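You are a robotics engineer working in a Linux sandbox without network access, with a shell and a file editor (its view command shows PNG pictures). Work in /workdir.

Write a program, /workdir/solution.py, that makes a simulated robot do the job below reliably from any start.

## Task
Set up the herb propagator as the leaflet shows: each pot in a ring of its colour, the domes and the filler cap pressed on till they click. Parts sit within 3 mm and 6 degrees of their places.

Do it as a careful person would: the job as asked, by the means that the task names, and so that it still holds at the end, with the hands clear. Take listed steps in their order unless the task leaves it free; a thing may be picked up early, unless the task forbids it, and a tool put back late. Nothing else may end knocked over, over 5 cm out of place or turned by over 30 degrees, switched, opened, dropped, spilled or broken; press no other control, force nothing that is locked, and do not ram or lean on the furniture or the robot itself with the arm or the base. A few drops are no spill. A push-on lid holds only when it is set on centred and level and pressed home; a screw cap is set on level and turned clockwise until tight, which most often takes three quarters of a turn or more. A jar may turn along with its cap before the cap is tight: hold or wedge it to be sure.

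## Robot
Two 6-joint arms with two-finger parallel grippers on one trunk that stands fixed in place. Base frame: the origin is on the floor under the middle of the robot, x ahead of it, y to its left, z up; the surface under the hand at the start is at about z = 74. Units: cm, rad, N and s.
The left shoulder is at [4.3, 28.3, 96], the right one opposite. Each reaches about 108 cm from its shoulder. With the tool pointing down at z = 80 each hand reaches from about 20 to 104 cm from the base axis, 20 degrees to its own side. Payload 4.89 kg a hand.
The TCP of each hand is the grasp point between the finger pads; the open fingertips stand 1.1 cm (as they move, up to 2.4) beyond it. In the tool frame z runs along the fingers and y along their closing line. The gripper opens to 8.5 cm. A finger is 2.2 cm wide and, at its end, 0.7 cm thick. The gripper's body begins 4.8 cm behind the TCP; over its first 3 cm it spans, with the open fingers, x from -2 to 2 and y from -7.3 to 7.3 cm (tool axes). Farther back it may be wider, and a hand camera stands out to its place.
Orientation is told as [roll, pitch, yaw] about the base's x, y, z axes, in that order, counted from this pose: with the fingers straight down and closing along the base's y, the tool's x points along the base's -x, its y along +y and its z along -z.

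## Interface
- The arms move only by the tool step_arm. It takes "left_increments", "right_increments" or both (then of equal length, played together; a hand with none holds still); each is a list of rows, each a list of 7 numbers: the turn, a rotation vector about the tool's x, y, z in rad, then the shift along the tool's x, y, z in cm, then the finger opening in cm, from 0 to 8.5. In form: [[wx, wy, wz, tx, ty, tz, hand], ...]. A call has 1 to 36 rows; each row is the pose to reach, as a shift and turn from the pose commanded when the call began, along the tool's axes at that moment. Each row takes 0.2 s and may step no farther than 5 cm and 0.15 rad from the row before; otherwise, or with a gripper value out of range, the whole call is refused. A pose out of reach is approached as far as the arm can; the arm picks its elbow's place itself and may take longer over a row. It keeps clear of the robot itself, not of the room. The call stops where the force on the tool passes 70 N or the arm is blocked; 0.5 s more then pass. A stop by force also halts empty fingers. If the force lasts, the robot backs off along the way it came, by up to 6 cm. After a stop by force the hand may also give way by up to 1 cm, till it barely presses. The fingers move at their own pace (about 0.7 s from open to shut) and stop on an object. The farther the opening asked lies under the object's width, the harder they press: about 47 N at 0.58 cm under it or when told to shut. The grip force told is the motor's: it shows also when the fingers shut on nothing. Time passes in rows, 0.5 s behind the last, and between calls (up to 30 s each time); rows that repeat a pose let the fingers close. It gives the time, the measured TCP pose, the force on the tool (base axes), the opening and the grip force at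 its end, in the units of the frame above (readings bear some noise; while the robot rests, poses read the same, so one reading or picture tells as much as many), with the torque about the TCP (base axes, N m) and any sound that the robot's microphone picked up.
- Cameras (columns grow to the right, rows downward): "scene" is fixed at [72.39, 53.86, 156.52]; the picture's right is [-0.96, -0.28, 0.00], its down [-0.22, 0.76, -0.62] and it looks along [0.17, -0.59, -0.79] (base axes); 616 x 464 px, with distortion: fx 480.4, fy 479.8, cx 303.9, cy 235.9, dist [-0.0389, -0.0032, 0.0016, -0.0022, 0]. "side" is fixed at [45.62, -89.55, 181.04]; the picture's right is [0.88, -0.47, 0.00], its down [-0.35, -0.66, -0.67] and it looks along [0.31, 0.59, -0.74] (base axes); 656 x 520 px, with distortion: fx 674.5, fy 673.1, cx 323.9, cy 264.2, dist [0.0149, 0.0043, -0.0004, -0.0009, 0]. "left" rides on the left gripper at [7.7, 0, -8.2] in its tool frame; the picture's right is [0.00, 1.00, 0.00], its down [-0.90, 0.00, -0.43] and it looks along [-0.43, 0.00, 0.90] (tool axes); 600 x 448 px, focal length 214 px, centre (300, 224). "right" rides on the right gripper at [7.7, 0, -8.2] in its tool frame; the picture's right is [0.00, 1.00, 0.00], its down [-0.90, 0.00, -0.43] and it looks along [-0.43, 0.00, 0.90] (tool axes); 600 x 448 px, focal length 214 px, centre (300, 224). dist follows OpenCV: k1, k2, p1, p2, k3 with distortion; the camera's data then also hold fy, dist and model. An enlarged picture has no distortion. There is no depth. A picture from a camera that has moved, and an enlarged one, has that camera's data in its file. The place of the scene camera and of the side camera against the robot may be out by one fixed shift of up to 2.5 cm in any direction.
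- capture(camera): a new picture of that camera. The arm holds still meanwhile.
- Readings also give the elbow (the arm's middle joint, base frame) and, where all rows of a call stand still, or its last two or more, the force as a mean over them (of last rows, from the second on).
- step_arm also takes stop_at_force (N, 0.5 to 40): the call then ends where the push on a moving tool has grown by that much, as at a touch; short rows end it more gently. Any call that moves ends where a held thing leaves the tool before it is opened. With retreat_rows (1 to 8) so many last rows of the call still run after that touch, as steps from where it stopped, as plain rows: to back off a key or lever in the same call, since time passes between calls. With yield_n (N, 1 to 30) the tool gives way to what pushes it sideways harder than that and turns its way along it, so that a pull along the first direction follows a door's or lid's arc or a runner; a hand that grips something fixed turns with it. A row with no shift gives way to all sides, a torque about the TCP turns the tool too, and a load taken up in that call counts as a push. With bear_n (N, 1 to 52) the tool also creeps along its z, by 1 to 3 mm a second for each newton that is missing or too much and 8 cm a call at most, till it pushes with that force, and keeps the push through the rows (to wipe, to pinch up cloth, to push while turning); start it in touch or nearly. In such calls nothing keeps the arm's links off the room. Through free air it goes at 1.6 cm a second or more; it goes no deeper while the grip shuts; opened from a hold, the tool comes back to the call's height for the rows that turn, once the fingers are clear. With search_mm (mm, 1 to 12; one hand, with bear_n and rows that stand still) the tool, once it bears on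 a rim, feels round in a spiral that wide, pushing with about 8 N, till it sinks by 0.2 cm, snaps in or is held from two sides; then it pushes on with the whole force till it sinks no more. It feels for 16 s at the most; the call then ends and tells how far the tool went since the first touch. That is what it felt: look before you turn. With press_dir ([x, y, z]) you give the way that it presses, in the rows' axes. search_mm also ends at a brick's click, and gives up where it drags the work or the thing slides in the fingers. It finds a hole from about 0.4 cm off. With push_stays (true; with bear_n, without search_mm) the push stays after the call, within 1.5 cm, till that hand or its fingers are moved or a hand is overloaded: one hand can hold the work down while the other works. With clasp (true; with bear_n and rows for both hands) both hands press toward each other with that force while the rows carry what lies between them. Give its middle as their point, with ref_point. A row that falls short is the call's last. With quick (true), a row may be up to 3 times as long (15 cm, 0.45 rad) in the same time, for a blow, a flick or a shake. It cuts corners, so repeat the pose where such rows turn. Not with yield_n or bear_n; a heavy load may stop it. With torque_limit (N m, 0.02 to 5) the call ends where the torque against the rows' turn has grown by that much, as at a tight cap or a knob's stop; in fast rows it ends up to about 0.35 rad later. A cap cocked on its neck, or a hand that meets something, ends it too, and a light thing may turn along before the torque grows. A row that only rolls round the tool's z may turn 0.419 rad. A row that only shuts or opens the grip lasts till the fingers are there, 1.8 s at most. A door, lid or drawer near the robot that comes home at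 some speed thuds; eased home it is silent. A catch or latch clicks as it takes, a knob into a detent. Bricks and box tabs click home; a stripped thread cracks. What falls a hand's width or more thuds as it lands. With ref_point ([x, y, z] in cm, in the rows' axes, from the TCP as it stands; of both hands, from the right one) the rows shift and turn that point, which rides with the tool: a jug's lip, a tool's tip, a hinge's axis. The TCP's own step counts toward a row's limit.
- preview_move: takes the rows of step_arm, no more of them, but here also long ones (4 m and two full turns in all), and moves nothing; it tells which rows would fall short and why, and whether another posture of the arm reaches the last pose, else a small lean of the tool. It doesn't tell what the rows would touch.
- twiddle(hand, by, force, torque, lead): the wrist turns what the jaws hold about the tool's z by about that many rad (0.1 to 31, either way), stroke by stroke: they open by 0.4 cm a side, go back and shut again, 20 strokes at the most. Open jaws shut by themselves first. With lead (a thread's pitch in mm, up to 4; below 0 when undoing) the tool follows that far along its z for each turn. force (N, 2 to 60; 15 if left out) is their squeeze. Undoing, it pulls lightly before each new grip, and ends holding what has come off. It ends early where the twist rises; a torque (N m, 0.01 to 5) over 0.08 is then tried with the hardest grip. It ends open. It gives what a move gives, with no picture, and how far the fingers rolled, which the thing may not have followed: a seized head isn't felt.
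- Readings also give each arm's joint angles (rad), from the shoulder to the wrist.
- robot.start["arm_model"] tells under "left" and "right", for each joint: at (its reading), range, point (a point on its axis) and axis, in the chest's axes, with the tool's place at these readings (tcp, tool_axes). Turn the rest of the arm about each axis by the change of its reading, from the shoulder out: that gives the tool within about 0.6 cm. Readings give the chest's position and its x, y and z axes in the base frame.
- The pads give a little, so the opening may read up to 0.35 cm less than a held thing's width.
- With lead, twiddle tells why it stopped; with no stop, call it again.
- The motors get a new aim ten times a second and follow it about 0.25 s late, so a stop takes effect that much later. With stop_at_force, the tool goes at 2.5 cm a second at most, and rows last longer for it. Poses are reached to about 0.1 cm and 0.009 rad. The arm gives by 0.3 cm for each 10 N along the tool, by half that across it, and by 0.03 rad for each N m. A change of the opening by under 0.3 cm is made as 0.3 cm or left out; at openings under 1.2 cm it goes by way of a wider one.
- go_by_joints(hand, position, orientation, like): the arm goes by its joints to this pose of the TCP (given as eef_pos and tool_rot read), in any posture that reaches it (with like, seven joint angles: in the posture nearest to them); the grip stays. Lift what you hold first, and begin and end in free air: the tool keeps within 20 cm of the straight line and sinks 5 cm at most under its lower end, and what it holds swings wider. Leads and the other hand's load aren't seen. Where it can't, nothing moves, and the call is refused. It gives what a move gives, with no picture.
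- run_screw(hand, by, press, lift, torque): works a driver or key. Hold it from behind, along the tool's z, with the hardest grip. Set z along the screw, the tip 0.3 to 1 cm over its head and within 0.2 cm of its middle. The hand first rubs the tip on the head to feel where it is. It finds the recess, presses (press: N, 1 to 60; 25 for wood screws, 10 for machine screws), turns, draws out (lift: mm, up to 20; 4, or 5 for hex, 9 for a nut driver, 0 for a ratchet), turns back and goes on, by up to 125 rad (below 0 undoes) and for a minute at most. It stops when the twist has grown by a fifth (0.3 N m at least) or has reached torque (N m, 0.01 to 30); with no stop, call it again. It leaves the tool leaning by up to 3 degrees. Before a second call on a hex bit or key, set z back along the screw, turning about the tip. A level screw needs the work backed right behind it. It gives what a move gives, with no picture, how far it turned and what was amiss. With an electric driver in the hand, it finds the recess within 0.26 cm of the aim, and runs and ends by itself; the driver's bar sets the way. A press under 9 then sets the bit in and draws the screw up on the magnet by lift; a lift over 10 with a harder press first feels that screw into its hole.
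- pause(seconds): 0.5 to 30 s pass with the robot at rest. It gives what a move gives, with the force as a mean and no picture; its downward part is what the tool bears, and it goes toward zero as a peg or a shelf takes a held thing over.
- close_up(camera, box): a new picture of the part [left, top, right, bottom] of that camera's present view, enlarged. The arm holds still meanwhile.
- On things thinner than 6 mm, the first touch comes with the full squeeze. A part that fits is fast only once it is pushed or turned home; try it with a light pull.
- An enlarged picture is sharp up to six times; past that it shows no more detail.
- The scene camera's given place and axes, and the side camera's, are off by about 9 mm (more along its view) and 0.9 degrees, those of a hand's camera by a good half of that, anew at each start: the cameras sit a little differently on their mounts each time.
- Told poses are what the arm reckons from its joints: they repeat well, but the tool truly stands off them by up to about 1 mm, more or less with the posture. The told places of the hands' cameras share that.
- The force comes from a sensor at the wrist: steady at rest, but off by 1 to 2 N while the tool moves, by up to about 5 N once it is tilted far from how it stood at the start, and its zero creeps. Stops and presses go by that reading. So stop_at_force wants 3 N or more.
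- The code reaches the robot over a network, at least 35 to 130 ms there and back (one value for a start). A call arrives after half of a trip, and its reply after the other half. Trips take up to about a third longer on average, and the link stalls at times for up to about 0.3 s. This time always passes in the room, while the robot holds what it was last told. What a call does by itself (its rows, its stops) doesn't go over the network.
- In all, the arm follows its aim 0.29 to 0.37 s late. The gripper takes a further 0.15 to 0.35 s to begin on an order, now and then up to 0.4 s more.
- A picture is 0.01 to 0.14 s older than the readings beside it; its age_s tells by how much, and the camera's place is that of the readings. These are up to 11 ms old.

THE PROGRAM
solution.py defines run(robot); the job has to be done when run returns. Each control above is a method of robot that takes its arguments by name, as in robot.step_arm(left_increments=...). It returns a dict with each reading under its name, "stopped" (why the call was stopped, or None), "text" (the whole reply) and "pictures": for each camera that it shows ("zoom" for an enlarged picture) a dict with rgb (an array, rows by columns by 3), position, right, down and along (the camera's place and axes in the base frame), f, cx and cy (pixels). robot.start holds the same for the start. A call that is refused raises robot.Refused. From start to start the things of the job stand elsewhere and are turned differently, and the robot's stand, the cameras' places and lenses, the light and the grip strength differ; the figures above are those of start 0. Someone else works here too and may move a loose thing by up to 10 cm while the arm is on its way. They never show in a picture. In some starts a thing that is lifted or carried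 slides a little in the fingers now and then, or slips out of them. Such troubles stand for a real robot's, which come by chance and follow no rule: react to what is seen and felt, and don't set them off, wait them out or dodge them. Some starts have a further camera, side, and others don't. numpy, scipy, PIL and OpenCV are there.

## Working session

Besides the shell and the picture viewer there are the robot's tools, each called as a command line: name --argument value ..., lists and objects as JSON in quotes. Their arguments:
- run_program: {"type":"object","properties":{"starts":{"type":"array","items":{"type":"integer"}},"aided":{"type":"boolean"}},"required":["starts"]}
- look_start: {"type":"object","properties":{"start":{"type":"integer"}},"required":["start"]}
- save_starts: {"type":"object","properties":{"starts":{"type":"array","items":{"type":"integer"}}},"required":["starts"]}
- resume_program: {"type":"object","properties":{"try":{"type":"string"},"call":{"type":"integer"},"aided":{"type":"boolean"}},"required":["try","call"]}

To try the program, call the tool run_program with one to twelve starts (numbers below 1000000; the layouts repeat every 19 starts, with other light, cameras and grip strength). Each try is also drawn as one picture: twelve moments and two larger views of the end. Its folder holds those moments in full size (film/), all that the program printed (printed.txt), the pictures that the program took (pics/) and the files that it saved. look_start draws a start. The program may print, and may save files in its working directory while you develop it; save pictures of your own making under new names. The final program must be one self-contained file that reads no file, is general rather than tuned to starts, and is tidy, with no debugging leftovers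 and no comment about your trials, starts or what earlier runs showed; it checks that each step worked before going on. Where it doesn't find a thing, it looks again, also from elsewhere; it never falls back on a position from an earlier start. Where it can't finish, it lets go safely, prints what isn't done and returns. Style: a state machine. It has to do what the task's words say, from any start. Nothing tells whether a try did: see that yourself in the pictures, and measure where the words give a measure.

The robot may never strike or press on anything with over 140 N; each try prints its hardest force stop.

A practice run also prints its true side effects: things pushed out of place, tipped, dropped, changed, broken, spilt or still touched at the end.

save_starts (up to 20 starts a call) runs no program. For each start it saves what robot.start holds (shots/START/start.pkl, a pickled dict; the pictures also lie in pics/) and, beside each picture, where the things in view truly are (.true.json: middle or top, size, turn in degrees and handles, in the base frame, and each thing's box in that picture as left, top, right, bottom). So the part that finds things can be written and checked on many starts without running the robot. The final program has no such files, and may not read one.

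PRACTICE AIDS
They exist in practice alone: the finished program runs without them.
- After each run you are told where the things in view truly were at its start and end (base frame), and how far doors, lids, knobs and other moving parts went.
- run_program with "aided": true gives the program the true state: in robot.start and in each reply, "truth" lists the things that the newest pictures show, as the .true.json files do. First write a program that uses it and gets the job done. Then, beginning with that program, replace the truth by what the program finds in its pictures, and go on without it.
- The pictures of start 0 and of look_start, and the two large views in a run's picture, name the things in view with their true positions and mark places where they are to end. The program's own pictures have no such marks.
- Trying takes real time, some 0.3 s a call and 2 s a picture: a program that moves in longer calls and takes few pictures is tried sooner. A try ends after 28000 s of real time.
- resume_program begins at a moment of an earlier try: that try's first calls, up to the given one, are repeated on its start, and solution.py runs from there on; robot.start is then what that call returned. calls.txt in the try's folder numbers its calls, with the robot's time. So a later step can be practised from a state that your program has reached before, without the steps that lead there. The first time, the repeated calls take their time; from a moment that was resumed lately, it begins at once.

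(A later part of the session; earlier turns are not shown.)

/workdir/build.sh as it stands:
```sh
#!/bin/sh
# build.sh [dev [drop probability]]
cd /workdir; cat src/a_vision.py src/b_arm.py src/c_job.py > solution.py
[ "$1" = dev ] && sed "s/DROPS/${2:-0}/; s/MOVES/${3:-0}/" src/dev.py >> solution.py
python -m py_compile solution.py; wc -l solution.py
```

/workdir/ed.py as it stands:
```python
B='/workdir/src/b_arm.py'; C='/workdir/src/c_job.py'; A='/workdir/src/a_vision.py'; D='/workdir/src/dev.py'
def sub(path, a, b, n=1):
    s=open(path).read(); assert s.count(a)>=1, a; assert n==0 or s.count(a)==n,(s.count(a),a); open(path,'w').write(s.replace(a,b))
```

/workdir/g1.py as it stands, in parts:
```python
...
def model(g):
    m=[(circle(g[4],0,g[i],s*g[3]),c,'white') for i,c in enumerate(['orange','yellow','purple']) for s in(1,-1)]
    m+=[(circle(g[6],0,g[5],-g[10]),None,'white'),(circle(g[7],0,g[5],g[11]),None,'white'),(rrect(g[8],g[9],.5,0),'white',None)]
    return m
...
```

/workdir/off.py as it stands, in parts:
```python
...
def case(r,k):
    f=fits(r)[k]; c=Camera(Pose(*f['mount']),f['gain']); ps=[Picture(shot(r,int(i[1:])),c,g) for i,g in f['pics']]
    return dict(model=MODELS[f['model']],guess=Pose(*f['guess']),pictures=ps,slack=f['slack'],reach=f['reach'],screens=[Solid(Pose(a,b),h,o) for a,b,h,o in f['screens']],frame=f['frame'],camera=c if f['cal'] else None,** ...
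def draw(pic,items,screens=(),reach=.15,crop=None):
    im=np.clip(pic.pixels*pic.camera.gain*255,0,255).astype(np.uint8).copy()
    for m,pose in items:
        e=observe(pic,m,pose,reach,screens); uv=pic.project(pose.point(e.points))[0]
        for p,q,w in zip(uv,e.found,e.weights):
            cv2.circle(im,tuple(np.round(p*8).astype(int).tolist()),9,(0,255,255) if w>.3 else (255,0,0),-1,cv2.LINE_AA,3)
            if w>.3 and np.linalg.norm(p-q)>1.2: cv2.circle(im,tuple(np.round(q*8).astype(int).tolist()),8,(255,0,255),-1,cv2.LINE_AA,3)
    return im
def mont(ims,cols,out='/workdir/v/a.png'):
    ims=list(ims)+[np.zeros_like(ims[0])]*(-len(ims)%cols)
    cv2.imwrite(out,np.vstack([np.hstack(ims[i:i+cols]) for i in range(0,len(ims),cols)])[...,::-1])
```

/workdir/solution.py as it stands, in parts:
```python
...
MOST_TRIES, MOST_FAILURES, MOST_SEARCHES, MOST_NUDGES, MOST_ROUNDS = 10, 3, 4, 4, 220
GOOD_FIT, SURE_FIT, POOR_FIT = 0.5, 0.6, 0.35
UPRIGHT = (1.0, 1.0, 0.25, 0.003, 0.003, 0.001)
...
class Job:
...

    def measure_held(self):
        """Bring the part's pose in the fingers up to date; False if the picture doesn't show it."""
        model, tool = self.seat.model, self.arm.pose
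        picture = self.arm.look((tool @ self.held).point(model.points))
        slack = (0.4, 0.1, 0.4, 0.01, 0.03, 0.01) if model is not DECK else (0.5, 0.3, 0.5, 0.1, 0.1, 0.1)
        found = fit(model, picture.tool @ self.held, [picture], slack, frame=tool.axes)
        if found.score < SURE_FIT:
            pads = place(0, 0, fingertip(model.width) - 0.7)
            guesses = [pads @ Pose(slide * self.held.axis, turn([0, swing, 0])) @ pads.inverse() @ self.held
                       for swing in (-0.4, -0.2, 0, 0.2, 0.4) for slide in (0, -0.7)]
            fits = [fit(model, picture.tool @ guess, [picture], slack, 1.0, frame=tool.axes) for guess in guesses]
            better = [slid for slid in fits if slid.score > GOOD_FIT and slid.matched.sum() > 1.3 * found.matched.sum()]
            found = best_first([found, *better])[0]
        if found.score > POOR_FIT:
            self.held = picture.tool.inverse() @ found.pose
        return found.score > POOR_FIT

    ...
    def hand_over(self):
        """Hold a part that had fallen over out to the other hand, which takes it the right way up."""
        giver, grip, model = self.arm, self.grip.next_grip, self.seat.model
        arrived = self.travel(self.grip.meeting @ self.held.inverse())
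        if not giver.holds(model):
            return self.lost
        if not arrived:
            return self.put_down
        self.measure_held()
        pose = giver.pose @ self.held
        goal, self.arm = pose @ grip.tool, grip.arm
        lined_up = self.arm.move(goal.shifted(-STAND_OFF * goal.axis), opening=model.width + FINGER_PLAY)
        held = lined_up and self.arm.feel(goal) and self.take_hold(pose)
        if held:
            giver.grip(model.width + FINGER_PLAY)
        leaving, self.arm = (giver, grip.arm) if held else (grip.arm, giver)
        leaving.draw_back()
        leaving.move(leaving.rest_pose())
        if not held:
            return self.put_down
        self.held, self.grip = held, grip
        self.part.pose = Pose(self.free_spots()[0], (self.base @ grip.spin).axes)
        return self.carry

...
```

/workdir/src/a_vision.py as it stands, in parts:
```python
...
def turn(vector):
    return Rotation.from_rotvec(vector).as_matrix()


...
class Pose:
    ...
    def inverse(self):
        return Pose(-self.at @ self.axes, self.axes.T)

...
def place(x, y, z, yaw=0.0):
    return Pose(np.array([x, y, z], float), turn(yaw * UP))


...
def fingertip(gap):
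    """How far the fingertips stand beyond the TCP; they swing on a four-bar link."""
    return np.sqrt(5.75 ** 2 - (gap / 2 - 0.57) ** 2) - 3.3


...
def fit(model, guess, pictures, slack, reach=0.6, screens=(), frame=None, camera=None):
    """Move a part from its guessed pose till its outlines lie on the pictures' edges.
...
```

```bash
cd /workdir && cat > /tmp/sw3.py <<'EOF'
exec(open('/workdir/off.py').read())
ims=[]
for r,k,sw in (('38_13',123,-0.1),('38_8',279,-0.1)):
    c=case(r,k); pic=c['pictures'][0]; model=c['model']
    held=pic.tool.inverse()@c['guess']
    f0=fit(**c)
    pads = place(0, 0, fingertip(model.width) - 0.7)
    g=pads @ Pose(0*held.axis, turn([0, sw, 0])) @ pads.inverse() @ held
    f=fit(model,pic.tool@g,[pic],c['slack'],1.0,frame=c['frame'])
    ims+= [draw(pic,[(model,f0.pose)]),draw(pic,[(model,f.pose)])]
mont(ims,2)
EOF
python /tmp/sw3.py
```

```text
(no output)
```

View /workdir/v/a.png

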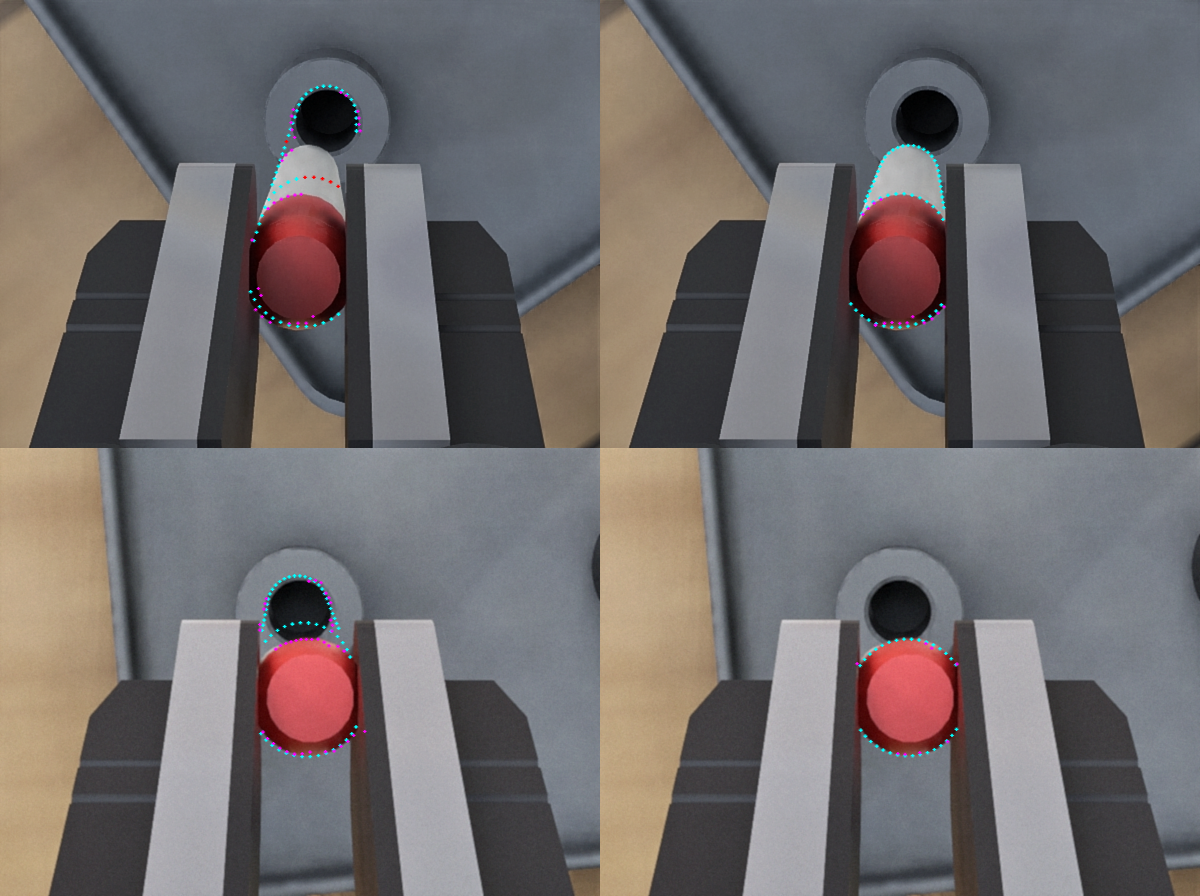

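```bash
cd /workdir && cat > /tmp/p.py <<'EOF'
from ed import *
sub(C,'''    def measure_held(self):
        """Bring the part's pose in the fingers up to date; False if the picture doesn't show it."""''','''    def measure_held(self, sure=SURE_FIT):
        """Bring the part's pose in the fingers up to date; False if the picture doesn't show it."""''')
sub(C,'''        if found.score < SURE_FIT:
            pads =''','''        if found.score < sure:
            pads =''')
sub(C,'''        self.measure_held()
        home = self.part.pose @ self.held.inverse()
        for off''','''        self.measure_held(CLOSE_FIT if self.seat.rakes else SURE_FIT)
        home = self.part.pose @ self.held.inverse()
        for off''')
sub(C,'GOOD_FIT, SURE_FIT, POOR_FIT = 0.5, 0.6, 0.35','POOR_FIT, GOOD_FIT, SURE_FIT, CLOSE_FIT = 0.35, 0.5, 0.6, 0.8')
sub(C,'''if slid.score > GOOD_FIT and slid.matched.sum() > 1.3 * found.matched.sum()]''','''if slid.score > GOOD_FIT and slid.matched.sum() > 1.3 * found.matched.sum()]''')
EOF
PYTHONPATH=. python /tmp/p.py; ./build.sh; awk 'length>120' solution.py; mkdir -p bak/v39; cp src/*.py bak/v39/; cp solution.py bak/v39/solution_clean.py; sed -n 1,140p src/a_vision.py
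```

```text
1961 solution.py
"""Set up the herb propagator in the leaflet's order.

Deck into the trough, filler cap, six pots, six domes, gauge tube, float. The hand cameras
are calibrated on the deck's rings, and every part is found by fitting its outlines to
pictures: where it stands, how it sits in the fingers, and where it has ended up.
Units are cm, rad and N.
"""
import re
from dataclasses import dataclass, field
from functools import lru_cache

import cv2
import numpy as np
from scipy import ndimage
from scipy.spatial.transform import Rotation

UP = np.array([0.0, 0.0, 1.0])
TOOL_DOWN = np.diag([-1.0, 1.0, -1.0])
TABLE_ABOUT = 74.0
TRAY_HEIGHT = 0.4


# ---------------------------------------------------------------- geometry

def unit(vector):
    return vector / np.linalg.norm(vector, axis=-1, keepdims=True)


def flat_distance(a, b):
    return np.linalg.norm((a - b)[..., :2], axis=-1)


def wrap(angle):
    return (angle + np.pi) % (2 * np.pi) - np.pi


def ramp(value, zero, one):
    return np.clip((value - zero) / (one - zero), 0, 1)


def turn(vector):
    return Rotation.from_rotvec(vector).as_matrix()


def turn_vector(matrix):
    return Rotation.from_matrix(matrix).as_rotvec()


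def tool_axes(roll_pitch_yaw):
    return Rotation.from_euler("xyz", roll_pitch_yaw).as_matrix() @ TOOL_DOWN


def tilted_axes(about_x, about_y, spin):
    return turn([about_x, about_y, 0]) @ turn(spin * UP) @ TOOL_DOWN


@dataclass
class Pose:
    at: np.ndarray
    axes: np.ndarray = field(default_factory=lambda: np.eye(3))

    def __matmul__(self, other):
        return Pose(self.point(other.at), self.axes @ other.axes)

    def point(self, local):
        return np.asarray(local, float) @ self.axes.T + self.at

    def local(self, point):
        return (point - self.at) @ self.axes

    def inverse(self):
        return Pose(-self.at @ self.axes, self.axes.T)

    def shifted(self, shift):
        return Pose(self.at + shift, self.axes)

    @property
    def axis(self):
        return self.axes[:, 2]

    @property
    def lean(self):
        return np.arccos(np.clip(self.axes[2, 2], -1, 1))

    @property
    def yaw(self):
        return np.arctan2(self.axes[1, 0], self.axes[0, 0])


def place(x, y, z, yaw=0.0):
    return Pose(np.array([x, y, z], float), turn(yaw * UP))


@dataclass
class Solid:
    """A box, or a cylinder along its z, about the middle of its pose."""
    pose: Pose
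    half: np.ndarray
    is_round: bool = False

    def placed(self, pose):
        return Solid(pose @ self.pose, self.half, self.is_round)

    @property
    def top(self):
        return self.pose.at[2] + np.abs(self.pose.axes[2]) @ self.half

    def distance(self, points):
        p = self.pose.local(points)
        if self.is_round:
            over = np.stack([np.hypot(p[..., 0], p[..., 1]), np.abs(p[..., 2])], -1) - self.half[1:]
        else:
            over = np.abs(p) - self.half
        return np.linalg.norm(np.maximum(over, 0), axis=-1) + np.minimum(over.max(-1), 0)

    def crossed(self, eye, points, margin=0.0, beyond=False):
        """Which sight lines pass through the solid before (or also beyond) their points."""
        start, way, half = self.pose.local(eye), (points - eye) @ self.pose.axes + 1e-9, self.half + margin
        low, high = (-half - start) / way, (half - start) / way
        near, far = np.minimum(low, high).max(1), np.maximum(low, high).min(1)
        if self.is_round:
            square = (way[:, :2] ** 2).sum(1)
            middle = -(way[:, :2] @ start[:2]) / square
            spread = np.sqrt(np.maximum(middle ** 2 - (start[:2] @ start[:2] - half[0] ** 2) / square, 0))
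            near, far = np.maximum(near, middle - spread), np.minimum(far, middle + spread)
        return (near < far) & (far > 0) & (beyond | (near < 1))

    def surface(self, spacing):
        """Points on the edges and faces."""
        counts = np.ceil(2 * self.half / spacing).astype(int) + 1
        if self.is_round:
            heights = np.linspace(-self.half[2], self.half[2], counts[2])
            points = lathe(*[(self.half[0], z) for z in heights], count=max(6, 3 * counts[0]))
        else:
            grid = np.stack(np.meshgrid(*[np.linspace(-1, 1, n) for n in counts]), -1).reshape(-1, 3)
            points = grid[np.abs(grid).max(1) == 1] * self.half
        return self.pose.point(points)


def cylinder(radius, low, high, x=0.0, y=0.0):
```

run_program --starts '[85,86,87,88,89,90,91,92,93,94,95,96]'

```text
start 85: the program ran to its end; ended at 624 s after 378 calls; force stops 0; side effects: none; picture: runs/039_start85/film.png
truly, at the start (base frame, cm): propagator trough middle [85.0, -3.0, 76.1], turned -90.0 degrees; gauge tube middle [83.0, 19.3, 78.2], turned -90.0 degrees; red-tipped float middle [76.0, 19.3, 79.3], turned -90.0 degrees; pot deck middle [88.5, 32.5, 75.8], turned 0.0 degrees; orange basil pot middle [112.1, -26.0, 76.7], turned 16.0 degrees; orange basil pot middle [93.7, -32.9, 77.1], turned -121.0 degrees; yellow parsley pot middle [84.5, -51.1, 76.7], turned -146.0 degrees; yellow parsley pot middle [97.8, -24.2, 77.1], turned -90.0 degrees; purple chive pot middle [102.4, -49.4, 76.7], turned 104.0 degrees; purple chive pot middle [90.2, -24.2, 77.1], turned -90.0 degrees; clear dome middle [82.6, -24.2, 76.8], turned -90.0 degrees; clear dome middle [82.6, -32.8, 76.8], turned -90.0 degrees; blue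 filler cap middle [90.0, 19.3, 75.6], turned -90.0 degrees; clear dome middle [82.6, -41.4, 76.8], turned -90.0 degrees; clear dome middle [75.0, -24.2, 76.8], turned -90.0 degrees; clear dome middle [75.0, -32.8, 76.8], turned -90.0 degrees
truly, at the end (base frame, cm): propagator trough middle [85.0, -3.0, 76.1], turned -90.0 degrees; gauge tube middle [88.7, -14.6, 78.4], turned -110.0 degrees; red-tipped float middle [88.6, -14.6, 79.3], turned -115.0 degrees; pot deck middle [85.0, -2.9, 78.8], turned -90.0 degrees; orange basil pot middle [81.4, 7.5, 77.5], turned -47.0 degrees; orange basil pot middle [88.6, 7.6, 77.5], turned -156.0 degrees; yellow parsley pot middle [88.6, -0.1, 77.5], turned -113.0 degrees; yellow parsley pot middle [81.5, -0.1, 77.5], turned 7.0 degrees; purple chive pot middle [81.5, -7.7, 77.5], turned 129.0 degrees; purple chive pot middle [88.7, -7.6, 77.5], turned -136.0 degrees; clear dome middle [81.5, -7.7, 82.0], turned -79.0 degrees; clear dome middle [81.5, -0.1, 82.0], turned -70.0 degrees; blue filler cap middle [81.5, -14.7, 78.2], turned 152.0 degrees; clear dome middle [88.7, -7.6, 82.0], turned -87.0 degrees; clear dome middle [81.4, 7.5, 82.0], turned -68.0 degrees; clear dome middle [88.6, -0.1, 82.0], turned -49.0 degrees
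The propagator is set up.

start 86: the program ran to its end; ended at 597 s after 360 calls; force stops 0; side effects: none; picture: runs/039_start86/film.png
truly, at the start (base frame, cm): propagator trough middle [85.0, -8.0, 76.1], turned -90.0 degrees; gauge tube middle [83.0, 14.3, 78.2], turned -90.0 degrees; red-tipped float middle [76.0, 14.3, 79.3], turned -90.0 degrees; pot deck middle [88.5, 27.5, 75.8], turned 0.0 degrees; orange basil pot middle [98.3, -39.2, 77.1], turned -89.0 degrees; orange basil pot middle [101.8, -50.3, 77.1], turned -159.0 degrees; yellow parsley pot middle [91.7, -32.1, 77.1], turned -83.0 degrees; yellow parsley pot middle [98.1, -30.6, 77.1], turned -89.0 degrees; purple chive pot middle [89.3, -54.6, 76.7], turned 10.0 degrees; purple chive pot middle [109.8, -32.6, 76.7], turned -166.0 degrees; clear dome middle [82.9, -30.9, 76.8], turned -89.0 degrees; clear dome middle [83.1, -39.5, 76.8], turned -89.0 degrees; blue filler cap middle [90.0, 14.3, 75.6], turned -90.0 degrees; clear dome middle [83.2, -48.0, 76.8], turned -89.0 degrees; clear dome middle [75.3, -31.0, 76.8], turned -89.0 degrees; clear dome middle [75.5, -39.6, 76.8], turned -89.0 degrees
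truly, at the end (base frame, cm): propagator trough middle [85.0, -8.0, 76.1], turned -90.0 degrees; gauge tube middle [88.7, -19.8, 78.4], turned -111.0 degrees; red-tipped float middle [88.7, -19.9, 79.3], turned -115.0 degrees; pot deck middle [85.1, -8.0, 78.8], turned -90.0 degrees; orange basil pot middle [88.7, 2.4, 77.5], turned -89.0 degrees; orange basil pot middle [81.6, 2.4, 77.5], turned -125.0 degrees; yellow parsley pot middle [88.7, -5.2, 77.5], turned -54.0 degrees; yellow parsley pot middle [81.5, -5.2, 77.5], turned 30.0 degrees; purple chive pot middle [88.7, -12.9, 77.5], turned 75.0 degrees; purple chive pot middle [81.5, -12.8, 77.5], turned -156.0 degrees; clear dome middle [81.5, -12.8, 82.0], turned -79.0 degrees; clear dome middle [88.7, -12.9, 82.0], turned -70.0 degrees; blue filler cap middle [81.5, -19.8, 78.2], turned -70.0 degrees; clear dome middle [81.5, -5.2, 82.0], turned -44.0 degrees; clear dome middle [81.6, 2.4, 82.0], turned -63.0 degrees; clear dome middle [88.7, 2.4, 82.0], turned -61.0 degrees
The propagator is set up.

start 87: the program ran to its end; ended at 619 s after 378 calls; force stops 0; side effects: none; picture: runs/039_start87/film.png
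truly, at the start (base frame, cm): propagator trough middle [82.7, -8.4, 76.1], turned -89.0 degrees; gauge tube middle [83.0, 14.3, 78.2], turned -90.0 degrees; red-tipped float middle [76.0, 14.3, 79.3], turned -90.0 degrees; pot deck middle [88.5, 27.5, 75.8], turned 0.0 degrees; orange basil pot middle [112.1, -49.0, 76.7], turned -151.0 degrees; orange basil pot middle [96.4, -41.5, 77.1], turned 156.0 degrees; yellow parsley pot middle [111.4, -35.6, 76.7], turned 65.0 degrees; yellow parsley pot middle [98.9, -29.9, 77.1], turned -90.0 degrees; purple chive pot middle [95.7, -53.8, 76.7], turned -3.0 degrees; purple chive pot middle [85.1, -54.7, 76.7], turned 178.0 degrees; clear dome middle [83.7, -29.9, 76.8], turned -90.0 degrees; clear dome middle [83.7, -38.5, 76.8], turned -90.0 degrees; blue filler cap middle [90.0, 14.3, 75.6], turned -90.0 degrees; clear dome middle [83.7, -47.1, 76.8], turned -90.0 degrees; clear dome middle [76.1, -29.9, 76.8], turned -90.0 degrees; clear dome middle [76.1, -38.5, 76.8], turned -90.0 degrees
truly, at the end (base frame, cm): propagator trough middle [82.8, -8.4, 76.1], turned -89.0 degrees; gauge tube middle [86.7, -20.1, 78.4], turned -115.0 degrees; red-tipped float middle [86.7, -20.0, 79.3], turned -114.0 degrees; pot deck middle [82.9, -8.4, 78.8], turned -89.0 degrees; orange basil pot middle [79.1, 1.9, 77.5], turned -156.0 degrees; orange basil pot middle [86.2, 2.1, 77.5], turned -118.0 degrees; yellow parsley pot middle [79.3, -5.7, 77.5], turned 36.0 degrees; yellow parsley pot middle [86.3, -5.6, 77.5], turned -73.0 degrees; purple chive pot middle [79.4, -13.2, 77.5], turned 49.0 degrees; purple chive pot middle [86.6, -13.1, 77.5], turned -135.0 degrees; clear dome middle [79.4, -13.2, 82.0], turned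 -105.0 degrees; clear dome middle [79.3, -5.7, 82.0], turned -68.0 degrees; blue filler cap middle [79.5, -20.3, 78.2], turned -83.0 degrees; clear dome middle [79.1, 1.9, 82.0], turned -50.0 degrees; clear dome middle [86.6, -13.1, 82.0], turned -85.0 degrees; clear dome middle [86.2, 2.1, 82.0], turned -26.0 degrees
The propagator is set up.

start 88: the program ran to its end; ended at 628 s after 379 calls; force stops 0; side effects: none; picture: runs/039_start88/film.png
truly, at the start (base frame, cm): propagator trough middle [85.0, 7.0, 76.1], turned -90.0 degrees; gauge tube middle [82.7, 31.0, 78.2], turned -90.0 degrees; red-tipped float middle [75.7, 31.1, 79.3], turned -90.0 degrees; pot deck middle [88.2, 44.2, 75.8], turned 0.0 degrees; orange basil pot middle [99.7, -26.2, 77.1], turned 126.0 degrees; orange basil pot middle [107.3, -35.9, 76.7], turned -56.0 degrees; yellow parsley pot middle [91.1, -38.3, 76.7], turned 31.0 degrees; yellow parsley pot middle [109.9, -20.0, 76.7], turned 116.0 degrees; purple chive pot middle [110.0, -28.3, 76.7], turned 97.0 degrees; purple chive pot middle [90.6, -14.4, 77.1], turned -91.0 degrees; clear dome middle [83.0, -14.3, 76.8], turned -91.0 degrees; clear dome middle [82.8, -22.9, 76.8], turned -91.0 degrees; blue filler cap middle [89.7, 31.0, 75.6], turned -90.0 degrees; clear dome middle [82.6, -31.5, 76.8], turned -91.0 degrees; clear dome middle [75.4, -14.1, 76.8], turned -91.0 degrees; clear dome middle [75.2, -22.7, 76.8], turned -91.0 degrees
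truly, at the end (base frame, cm): propagator trough middle [85.3, 7.3, 76.1], turned -90.0 degrees; gauge tube middle [89.0, -4.5, 78.4], turned -126.0 degrees; red-tipped float middle [89.0, -4.5, 79.3], turned -116.0 degrees; pot deck middle [85.4, 7.4, 78.8], turned -90.0 degrees; orange basil pot middle [89.0, 17.8, 77.5], turned -138.0 degrees; orange basil pot middle [81.8, 17.8, 77.5], turned -21.0 degrees; yellow parsley pot middle [89.1, 10.2, 77.5], turned 55.0 degrees; yellow parsley pot middle [81.8, 10.1, 77.5], turned 91.0 degrees; purple chive pot middle [81.8, 2.6, 77.5], turned 117.0 degrees; purple chive pot middle [89.0, 2.5, 77.5], turned -125.0 degrees; clear dome middle [81.8, 2.6, 82.0], turned -72.0 degrees; clear dome middle [81.8, 10.1, 82.0], turned -42.0 degrees; blue filler cap middle [81.7, -4.4, 78.2], turned 65.0 degrees; clear dome middle [89.0, 2.5, 82.0], turned -41.0 degrees; clear dome middle [81.8, 17.8, 82.0], turned -72.0 degrees; clear dome middle [89.1, 10.2, 82.0], turned -67.0 degrees
The propagator is set up.

start 89: the program ran to its end; ended at 634 s after 403 calls; force stops 0; side effects: none; picture: runs/039_start89/film.png
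truly, at the start (base frame, cm): propagator trough middle [83.6, -4.0, 76.1], turned -89.0 degrees; gauge tube middle [83.0, 19.3, 78.2], turned -90.0 degrees; red-tipped float middle [76.0, 19.3, 79.3], turned -90.0 degrees; pot deck middle [88.5, 32.5, 75.8], turned 0.0 degrees; orange basil pot middle [108.9, -38.6, 76.7], turned -8.0 degrees; orange basil pot middle [90.4, -34.4, 77.1], turned -88.0 degrees; yellow parsley pot middle [90.6, -41.4, 77.1], turned 161.0 degrees; yellow parsley pot middle [99.6, -28.5, 77.1], turned 57.0 degrees; purple chive pot middle [99.0, -39.1, 77.1], turned -25.0 degrees; purple chive pot middle [90.2, -25.8, 77.1], turned -88.0 degrees; clear dome middle [82.6, -26.1, 76.8], turned -88.0 degrees; clear dome middle [82.8, -34.7, 76.8], turned -88.0 degrees; blue filler cap middle [90.0, 19.3, 75.6], turned -90.0 degrees; clear dome middle [83.1, -43.3, 76.8], turned -88.0 degrees; clear dome middle [75.0, -26.3, 76.8], turned -88.0 degrees; clear dome middle [75.2, -34.9, 76.8], turned -88.0 degrees
truly, at the end (base frame, cm): propagator trough middle [83.7, -4.0, 76.1], turned -89.0 degrees; gauge tube middle [87.5, -15.8, 78.4], turned -115.0 degrees; red-tipped float middle [87.6, -15.8, 79.3], turned -114.0 degrees; pot deck middle [83.7, -4.0, 78.8], turned -89.0 degrees; orange basil pot middle [80.0, 6.4, 77.5], turned 21.0 degrees; orange basil pot middle [87.2, 6.4, 77.5], turned -59.0 degrees; yellow parsley pot middle [87.3, -1.2, 77.5], turned 152.0 degrees; yellow parsley pot middle [80.1, -1.2, 77.5], turned 53.0 degrees; purple chive pot middle [80.2, -8.8, 77.5], turned 5.0 degrees; purple chive pot middle [87.4, -8.8, 77.5], turned -28.0 degrees; clear dome middle [80.2, -8.8, 82.0], turned -76.0 degrees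; clear dome middle [80.1, -1.2, 82.0], turned -84.0 degrees; blue filler cap middle [80.3, -15.8, 78.2], turned -8.0 degrees; clear dome middle [87.4, -8.8, 82.0], turned -93.0 degrees; clear dome middle [80.0, 6.4, 82.0], turned -67.0 degrees; clear dome middle [87.3, -1.2, 82.0], turned -45.0 degrees
The propagator is set up.

start 90: the program ran to its end; ended at 596 s after 366 calls; force stops 0; side effects: none; picture: runs/039_start90/film.png
truly, at the start (base frame, cm): propagator trough middle [85.0, 2.0, 76.1], turned -90.0 degrees; gauge tube middle [82.5, 25.4, 78.2], turned -90.0 degrees; red-tipped float middle [75.5, 25.4, 79.3], turned -90.0 degrees; pot deck middle [87.9, 38.6, 75.8], turned 0.0 degrees; orange basil pot middle [99.3, -24.9, 77.1], turned -79.0 degrees; orange basil pot middle [91.0, -28.4, 77.1], turned -90.0 degrees; yellow parsley pot middle [91.9, -44.6, 76.7], turned -120.0 degrees; yellow parsley pot middle [107.7, -21.0, 76.7], turned -40.0 degrees; purple chive pot middle [107.6, -41.8, 76.7], turned 126.0 degrees; purple chive pot middle [91.0, -19.8, 77.1], turned -90.0 degrees; clear dome middle [83.4, -19.9, 76.8], turned -90.0 degrees; clear dome middle [83.5, -28.5, 76.8], turned -90.0 degrees; blue filler cap middle [89.5, 25.5, 75.6], turned -90.0 degrees; clear dome middle [83.5, -37.1, 76.8], turned -90.0 degrees; clear dome middle [75.8, -19.9, 76.8], turned -90.0 degrees; clear dome middle [75.9, -28.5, 76.8], turned -90.0 degrees
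truly, at the end (base frame, cm): propagator trough middle [85.0, 2.0, 76.1], turned -90.0 degrees; gauge tube middle [88.7, -9.6, 78.4], turned -114.0 degrees; red-tipped float middle [88.6, -9.5, 79.3], turned -114.0 degrees; pot deck middle [85.1, 2.1, 78.8], turned -90.0 degrees; orange basil pot middle [81.5, 12.6, 77.5], turned -54.0 degrees; orange basil pot middle [88.7, 12.6, 77.5], turned -54.0 degrees; yellow parsley pot middle [88.7, 5.0, 77.5], turned -95.0 degrees; yellow parsley pot middle [81.6, 4.9, 77.5], turned -30.0 degrees; purple chive pot middle [81.6, -2.7, 77.5], turned 146.0 degrees; purple chive pot middle [88.8, -2.6, 77.5], turned -35.0 degrees; clear dome middle [81.6, -2.7, 82.0], turned -74.0 degrees; clear dome middle [81.6, 4.9, 82.0], turned -69.0 degrees; blue filler cap middle [81.5, -9.7, 78.2], turned 141.0 degrees; clear dome middle [88.8, -2.6, 82.0], turned -43.0 degrees; clear dome middle [81.5, 12.6, 82.0], turned -6.0 degrees; clear dome middle [88.7, 5.0, 82.0], turned -40.0 degrees
The propagator is set up.

start 91: the program ran to its end; ended at 594 s after 367 calls; force stops 0; side effects: none; picture: runs/039_start91/film.png
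truly, at the start (base frame, cm): propagator trough middle [85.0, 2.0, 76.1], turned -90.0 degrees; gauge tube middle [83.0, 24.3, 78.2], turned -90.0 degrees; red-tipped float middle [76.0, 24.3, 79.3], turned -90.0 degrees; pot deck middle [88.5, 37.5, 75.8], turned 0.0 degrees; orange basil pot middle [95.3, -27.6, 77.1], turned 145.0 degrees; orange basil pot middle [110.2, -27.5, 76.7], turned -62.0 degrees; yellow parsley pot middle [91.3, -37.1, 77.1], turned -90.0 degrees; yellow parsley pot middle [98.9, -19.9, 77.1], turned -90.0 degrees; purple chive pot middle [112.0, -42.0, 76.7], turned 103.0 degrees; purple chive pot middle [91.3, -19.9, 77.1], turned -90.0 degrees; clear dome middle [83.7, -19.9, 76.8], turned -90.0 degrees; clear dome middle [83.7, -28.5, 76.8], turned -90.0 degrees; blue filler cap middle [90.0, 24.3, 75.6], turned -90.0 degrees; clear dome middle [83.7, -37.1, 76.8], turned -90.0 degrees; clear dome middle [76.1, -19.9, 76.8], turned -90.0 degrees; clear dome middle [76.1, -28.5, 76.8], turned -90.0 degrees
truly, at the end (base frame, cm): propagator trough middle [85.1, 2.0, 76.1], turned -90.0 degrees; gauge tube middle [88.8, -9.7, 78.4], turned -110.0 degrees; red-tipped float middle [88.8, -9.7, 79.3], turned -110.0 degrees; pot deck middle [85.2, 2.1, 78.8], turned -90.0 degrees; orange basil pot middle [88.8, 12.4, 77.5], turned 120.0 degrees; orange basil pot middle [81.7, 12.4, 77.5], turned -37.0 degrees; yellow parsley pot middle [88.8, 4.8, 77.5], turned -75.0 degrees; yellow parsley pot middle [81.6, 4.8, 77.5], turned -140.0 degrees; purple chive pot middle [81.7, -2.7, 77.5], turned 128.0 degrees; purple chive pot middle [88.8, -2.7, 77.5], turned -55.0 degrees; clear dome middle [81.7, -2.7, 82.0], turned -165.0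 degrees; clear dome middle [81.6, 4.8, 82.0], turned -101.0 degrees; blue filler cap middle [81.6, -9.7, 78.2], turned 141.0 degrees; clear dome middle [88.8, -2.7, 82.0], turned -44.0 degrees; clear dome middle [81.7, 12.4, 82.0], turned -71.0 degrees; clear dome middle [88.8, 4.8, 82.0], turned -41.0 degrees
The propagator is set up.

start 92: the program ran to its end; ended at 595 s after 365 calls; force stops 0; side effects: none; picture: runs/039_start92/film.png
truly, at the start (base frame, cm): propagator trough middle [85.0, -3.0, 76.1], turned -90.0 degrees; gauge tube middle [83.0, 19.3, 78.2], turned -90.0 degrees; red-tipped float middle [76.0, 19.3, 79.3], turned -90.0 degrees; pot deck middle [88.5, 32.5, 75.8], turned 0.0 degrees; orange basil pot middle [85.5, -48.9, 76.7], turned -96.0 degrees; orange basil pot middle [91.3, -33.5, 77.1], turned -90.0 degrees; yellow parsley pot middle [91.3, -42.1, 77.1], turned -90.0 degrees; yellow parsley pot middle [109.2, -32.5, 76.7], turned -135.0 degrees; purple chive pot middle [101.3, -44.9, 77.1], turned -162.0 degrees; purple chive pot middle [91.3, -24.9, 77.1], turned -90.0 degrees; clear dome middle [83.7, -24.9, 76.8], turned -90.0 degrees; clear dome middle [83.7, -33.5, 76.8], turned -90.0 degrees; blue filler cap middle [90.0, 19.3, 75.6], turned -90.0 degrees; clear dome middle [83.7, -42.1, 76.8], turned -90.0 degrees; clear dome middle [76.1, -24.9, 76.8], turned -90.0 degrees; clear dome middle [76.1, -33.5, 76.8], turned -90.0 degrees
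truly, at the end (base frame, cm): propagator trough middle [85.0, -3.0, 76.1], turned -90.0 degrees; gauge tube middle [88.8, -14.7, 78.4], turned -111.0 degrees; red-tipped float middle [88.8, -14.8, 79.3], turned -116.0 degrees; pot deck middle [85.1, -3.0, 78.8], turned -90.0 degrees; orange basil pot middle [88.7, 7.5, 77.5], turned -91.0 degrees; orange basil pot middle [81.5, 7.5, 77.5], turned -61.0 degrees; yellow parsley pot middle [88.8, -0.2, 77.5], turned -66.0 degrees; yellow parsley pot middle [81.5, -0.1, 77.5], turned -115.0 degrees; purple chive pot middle [81.6, -7.8, 77.5], turned -131.0 degrees; purple chive pot middle [88.7, -7.7, 77.5], turned -65.0 degrees; clear dome middle [81.6, -7.8, 82.0], turned -78.0 degrees; clear dome middle [81.5, -0.1, 82.0], turned -100.0 degrees; blue filler cap middle [81.6, -14.8, 78.2], turned 155.0 degrees; clear dome middle [88.7, -7.7, 82.0], turned -69.0 degrees; clear dome middle [81.5, 7.5, 82.0], turned -67.0 degrees; clear dome middle [88.8, -0.2, 82.0], turned -46.0 degrees
The propagator is set up.

start 93: the program ran to its end; ended at 612 s after 369 calls; force stops 0; side effects: none; picture: runs/039_start93/film.png
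truly, at the start (base frame, cm): propagator trough middle [83.2, 7.1, 76.1], turned -87.0 degrees; gauge tube middle [83.0, 29.3, 78.2], turned -90.0 degrees; red-tipped float middle [76.0, 29.3, 79.3], turned -90.0 degrees; pot deck middle [88.5, 42.5, 75.8], turned 0.0 degrees; orange basil pot middle [96.2, -25.7, 77.1], turned -135.0 degrees; orange basil pot middle [108.1, -18.8, 76.7], turned -96.0 degrees; yellow parsley pot middle [111.3, -38.0, 76.7], turned -43.0 degrees; yellow parsley pot middle [110.3, -26.9, 76.7], turned -156.0 degrees; purple chive pot middle [93.7, -33.5, 77.1], turned -38.0 degrees; purple chive pot middle [90.4, -15.9, 77.1], turned -91.0 degrees; clear dome middle [82.8, -15.7, 76.8], turned -91.0 degrees; clear dome middle [82.6, -24.3, 76.8], turned -91.0 degrees; blue filler cap middle [90.0, 29.3, 75.6], turned -90.0 degrees; clear dome middle [82.5, -32.9, 76.8], turned -91.0 degrees; clear dome middle [75.2, -15.6, 76.8], turned -91.0 degrees; clear dome middle [75.0, -24.2, 76.8], turned -91.0 degrees
truly, at the end (base frame, cm): propagator trough middle [83.2, 7.1, 76.1], turned -87.0 degrees; gauge tube middle [87.5, -4.4, 78.4], turned -112.0 degrees; red-tipped float middle [87.5, -4.5, 79.3], turned -112.0 degrees; pot deck middle [83.3, 7.1, 78.8], turned -87.0 degrees; orange basil pot middle [86.3, 17.6, 77.5], turned -37.0 degrees; orange basil pot middle [79.2, 17.3, 77.5], turned -69.0 degrees; yellow parsley pot middle [79.6, 9.7, 77.5], turned -55.0 degrees; yellow parsley pot middle [86.7, 10.1, 77.5], turned -102.0 degrees; purple chive pot middle [87.2, 2.5, 77.5], turned -125.0 degrees; purple chive pot middle [80.0, 2.1, 77.5], turned -63.0 degrees; clear dome middle [80.0, 2.1, 82.0], turned -79.0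 degrees; clear dome middle [79.6, 9.7, 82.0], turned -74.0 degrees; blue filler cap middle [80.3, -4.9, 78.2], turned 133.0 degrees; clear dome middle [87.2, 2.5, 82.0], turned -44.0 degrees; clear dome middle [79.2, 17.3, 82.0], turned -68.0 degrees; clear dome middle [86.7, 10.1, 82.0], turned -57.0 degrees
The propagator is set up.

start 94: the program ran to its end; ended at 609 s after 381 calls; force stops 0; side effects: none; picture: runs/039_start94/film.png
truly, at the start (base frame, cm): propagator trough middle [85.0, 2.0, 76.1], turned -90.0 degrees; gauge tube middle [82.4, 25.3, 78.2], turned -87.0 degrees; red-tipped float middle [75.4, 24.9, 79.3], turned -87.0 degrees; pot deck middle [87.1, 38.8, 75.8], turned 3.0 degrees; orange basil pot middle [111.5, -33.1, 76.7], turned -64.0 degrees; orange basil pot middle [91.3, -28.5, 77.1], turned -90.0 degrees; yellow parsley pot middle [92.3, -39.9, 77.1], turned 122.0 degrees; yellow parsley pot middle [100.5, -38.6, 77.1], turned -85.0 degrees; purple chive pot middle [99.6, -31.4, 77.1], turned -115.0 degrees; purple chive pot middle [91.3, -19.9, 77.1], turned -90.0 degrees; clear dome middle [83.7, -19.9, 76.8], turned -90.0 degrees; clear dome middle [83.7, -28.5, 76.8], turned -90.0 degrees; blue filler cap middle [89.4, 25.7, 75.6], turned -87.0 degrees; clear dome middle [83.7, -37.1, 76.8], turned -90.0 degrees; clear dome middle [76.1, -19.9, 76.8], turned -90.0 degrees; clear dome middle [76.1, -28.5, 76.8], turned -90.0 degrees
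truly, at the end (base frame, cm): propagator trough middle [85.1, 2.0, 76.1], turned -90.0 degrees; gauge tube middle [88.7, -9.6, 78.4], turned -111.0 degrees; red-tipped float middle [88.7, -9.6, 79.3], turned -106.0 degrees; pot deck middle [85.2, 2.1, 78.8], turned -90.0 degrees; orange basil pot middle [81.6, 12.6, 77.5], turned -35.0 degrees; orange basil pot middle [88.7, 12.5, 77.5], turned -65.0 degrees; yellow parsley pot middle [88.8, 4.9, 77.5], turned 137.0 degrees; yellow parsley pot middle [81.6, 5.0, 77.5], turned -84.0 degrees; purple chive pot middle [81.6, -2.7, 77.5], turned -96.0 degrees; purple chive pot middle [88.8, -2.7, 77.5], turned -180.0 degrees; clear dome middle [81.6, -2.7, 82.0], turned -72.0 degrees; clear dome middle [81.6, 5.0, 82.0], turned -70.0 degrees; blue filler cap middle [81.6, -9.7, 78.2], turned 148.0 degrees; clear dome middle [88.8, -2.7, 82.0], turned -50.0 degrees; clear dome middle [81.6, 12.6, 82.0], turned -69.0 degrees; clear dome middle [88.8, 4.9, 82.0], turned -41.0 degrees
The propagator is set up.

start 95: the program ran to its end; ended at 570 s after 362 calls; force stops 0; side effects: none; picture: runs/039_start95/film.png
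truly, at the start (base frame, cm): propagator trough middle [85.0, -8.0, 76.1], turned -90.0 degrees; gauge tube middle [83.0, 15.9, 78.2], turned -89.0 degrees; red-tipped float middle [76.0, 15.8, 79.3], turned -89.0 degrees; pot deck middle [88.3, 29.1, 75.8], turned 1.0 degrees; orange basil pot middle [110.2, -34.0, 76.7], turned -14.0 degrees; orange basil pot middle [85.2, -54.0, 76.7], turned -3.0 degrees; yellow parsley pot middle [106.3, -43.3, 76.7], turned -160.0 degrees; yellow parsley pot middle [99.2, -34.1, 77.1], turned -7.0 degrees; purple chive pot middle [95.5, -48.4, 77.1], turned 31.0 degrees; purple chive pot middle [91.3, -29.9, 77.1], turned -90.0 degrees; clear dome middle [83.7, -29.9, 76.8], turned -90.0 degrees; clear dome middle [83.7, -38.5, 76.8], turned -90.0 degrees; blue filler cap middle [90.0, 16.0, 75.6], turned -89.0 degrees; clear dome middle [83.7, -47.1, 76.8], turned -90.0 degrees; clear dome middle [76.1, -29.9, 76.8], turned -90.0 degrees; clear dome middle [76.1, -38.5, 76.8], turned -90.0 degrees
truly, at the end (base frame, cm): propagator trough middle [85.0, -8.0, 76.1], turned -90.0 degrees; gauge tube middle [88.7, -19.8, 78.4], turned -114.0 degrees; red-tipped float middle [88.6, -19.8, 79.3], turned -113.0 degrees; pot deck middle [85.1, -8.0, 78.8], turned -90.0 degrees; orange basil pot middle [81.4, 2.4, 77.5], turned 12.0 degrees; orange basil pot middle [88.7, 2.4, 77.5], turned -3.0 degrees; yellow parsley pot middle [81.5, -5.2, 77.5], turned -150.0 degrees; yellow parsley pot middle [88.7, -5.2, 77.5], turned 13.0 degrees; purple chive pot middle [81.5, -12.8, 77.5], turned 76.0 degrees; purple chive pot middle [88.8, -12.8, 77.5], turned -146.0 degrees; clear dome middle [81.5, -12.8, 82.0], turned 133.0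 degrees; clear dome middle [81.4, 2.4, 82.0], turned -57.0 degrees; blue filler cap middle [81.5, -19.8, 78.2], turned -73.0 degrees; clear dome middle [81.5, -5.2, 82.0], turned -81.0 degrees; clear dome middle [88.8, -12.8, 82.0], turned -81.0 degrees; clear dome middle [88.7, 2.4, 82.0], turned -52.0 degrees
The propagator is set up.

start 96: the program ran to its end; ended at 587 s after 360 calls; force stops 0; side effects: none; picture: runs/039_start96/film.png
truly, at the start (base frame, cm): propagator trough middle [83.0, -3.2, 76.1], turned -90.0 degrees; gauge tube middle [83.0, 19.3, 78.2], turned -90.0 degrees; red-tipped float middle [76.0, 19.3, 79.3], turned -90.0 degrees; pot deck middle [88.5, 32.5, 75.8], turned 0.0 degrees; orange basil pot middle [102.0, -33.2, 77.1], turned -27.0 degrees; orange basil pot middle [91.3, -33.5, 77.1], turned -90.0 degrees; yellow parsley pot middle [94.2, -41.1, 77.1], turned -119.0 degrees; yellow parsley pot middle [98.9, -24.9, 77.1], turned -90.0 degrees; purple chive pot middle [107.5, -49.5, 76.7], turned 66.0 degrees; purple chive pot middle [84.6, -49.4, 76.7], turned 55.0 degrees; clear dome middle [83.7, -24.9, 76.8], turned -90.0 degrees; clear dome middle [83.7, -33.5, 76.8], turned -90.0 degrees; blue filler cap middle [90.0, 19.3, 75.6], turned -90.0 degrees; clear dome middle [83.7, -42.1, 76.8], turned -90.0 degrees; clear dome middle [76.1, -24.9, 76.8], turned -90.0 degrees; clear dome middle [76.1, -33.5, 76.8], turned -90.0 degrees
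truly, at the end (base frame, cm): propagator trough middle [83.1, -3.2, 76.1], turned -90.0 degrees; gauge tube middle [86.7, -14.8, 78.4], turned -109.0 degrees; red-tipped float middle [86.6, -14.8, 79.3], turned -115.0 degrees; pot deck middle [83.1, -3.1, 78.8], turned -90.0 degrees; orange basil pot middle [79.5, 7.3, 77.5], turned -1.0 degrees; orange basil pot middle [86.6, 7.3, 77.5], turned 27.0 degrees; yellow parsley pot middle [86.6, -0.2, 77.5], turned -93.0 degrees; yellow parsley pot middle [79.4, -0.3, 77.5], turned 20.0 degrees; purple chive pot middle [79.5, -7.9, 77.5], turned 88.0 degrees; purple chive pot middle [86.7, -7.9, 77.5], turned 111.0 degrees; clear dome middle [79.5, -7.8, 82.0], turned -99.0 degrees; clear dome middle [79.4, -0.3, 82.0], turned -65.0 degrees; blue filler cap middle [79.6, -14.9, 78.2], turned 142.0 degrees; clear dome middle [86.7, -7.9, 82.0], turned -67.0 degrees; clear dome middle [79.5, 7.3, 82.0], turned -68.0 degrees; clear dome middle [86.6, -0.2, 82.0], turned -64.0 degrees
The propagator is set up.
```

```bash
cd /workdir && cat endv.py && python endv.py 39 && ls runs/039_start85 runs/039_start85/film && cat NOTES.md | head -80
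```

```text
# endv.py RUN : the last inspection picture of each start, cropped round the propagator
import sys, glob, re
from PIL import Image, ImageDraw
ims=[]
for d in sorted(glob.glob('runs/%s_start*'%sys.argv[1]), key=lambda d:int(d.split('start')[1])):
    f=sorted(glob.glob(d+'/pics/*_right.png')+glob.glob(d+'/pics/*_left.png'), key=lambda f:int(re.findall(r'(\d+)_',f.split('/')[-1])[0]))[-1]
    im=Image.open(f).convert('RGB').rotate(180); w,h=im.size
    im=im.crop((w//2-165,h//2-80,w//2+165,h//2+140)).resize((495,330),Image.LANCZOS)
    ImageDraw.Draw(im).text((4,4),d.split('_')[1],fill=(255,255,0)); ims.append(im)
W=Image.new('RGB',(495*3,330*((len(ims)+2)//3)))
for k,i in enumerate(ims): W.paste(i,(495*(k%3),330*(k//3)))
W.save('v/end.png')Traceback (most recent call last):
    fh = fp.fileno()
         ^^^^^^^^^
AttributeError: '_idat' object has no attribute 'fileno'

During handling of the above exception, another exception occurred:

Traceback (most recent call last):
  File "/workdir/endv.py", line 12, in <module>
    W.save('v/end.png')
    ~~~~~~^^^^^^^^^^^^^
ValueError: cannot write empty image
```

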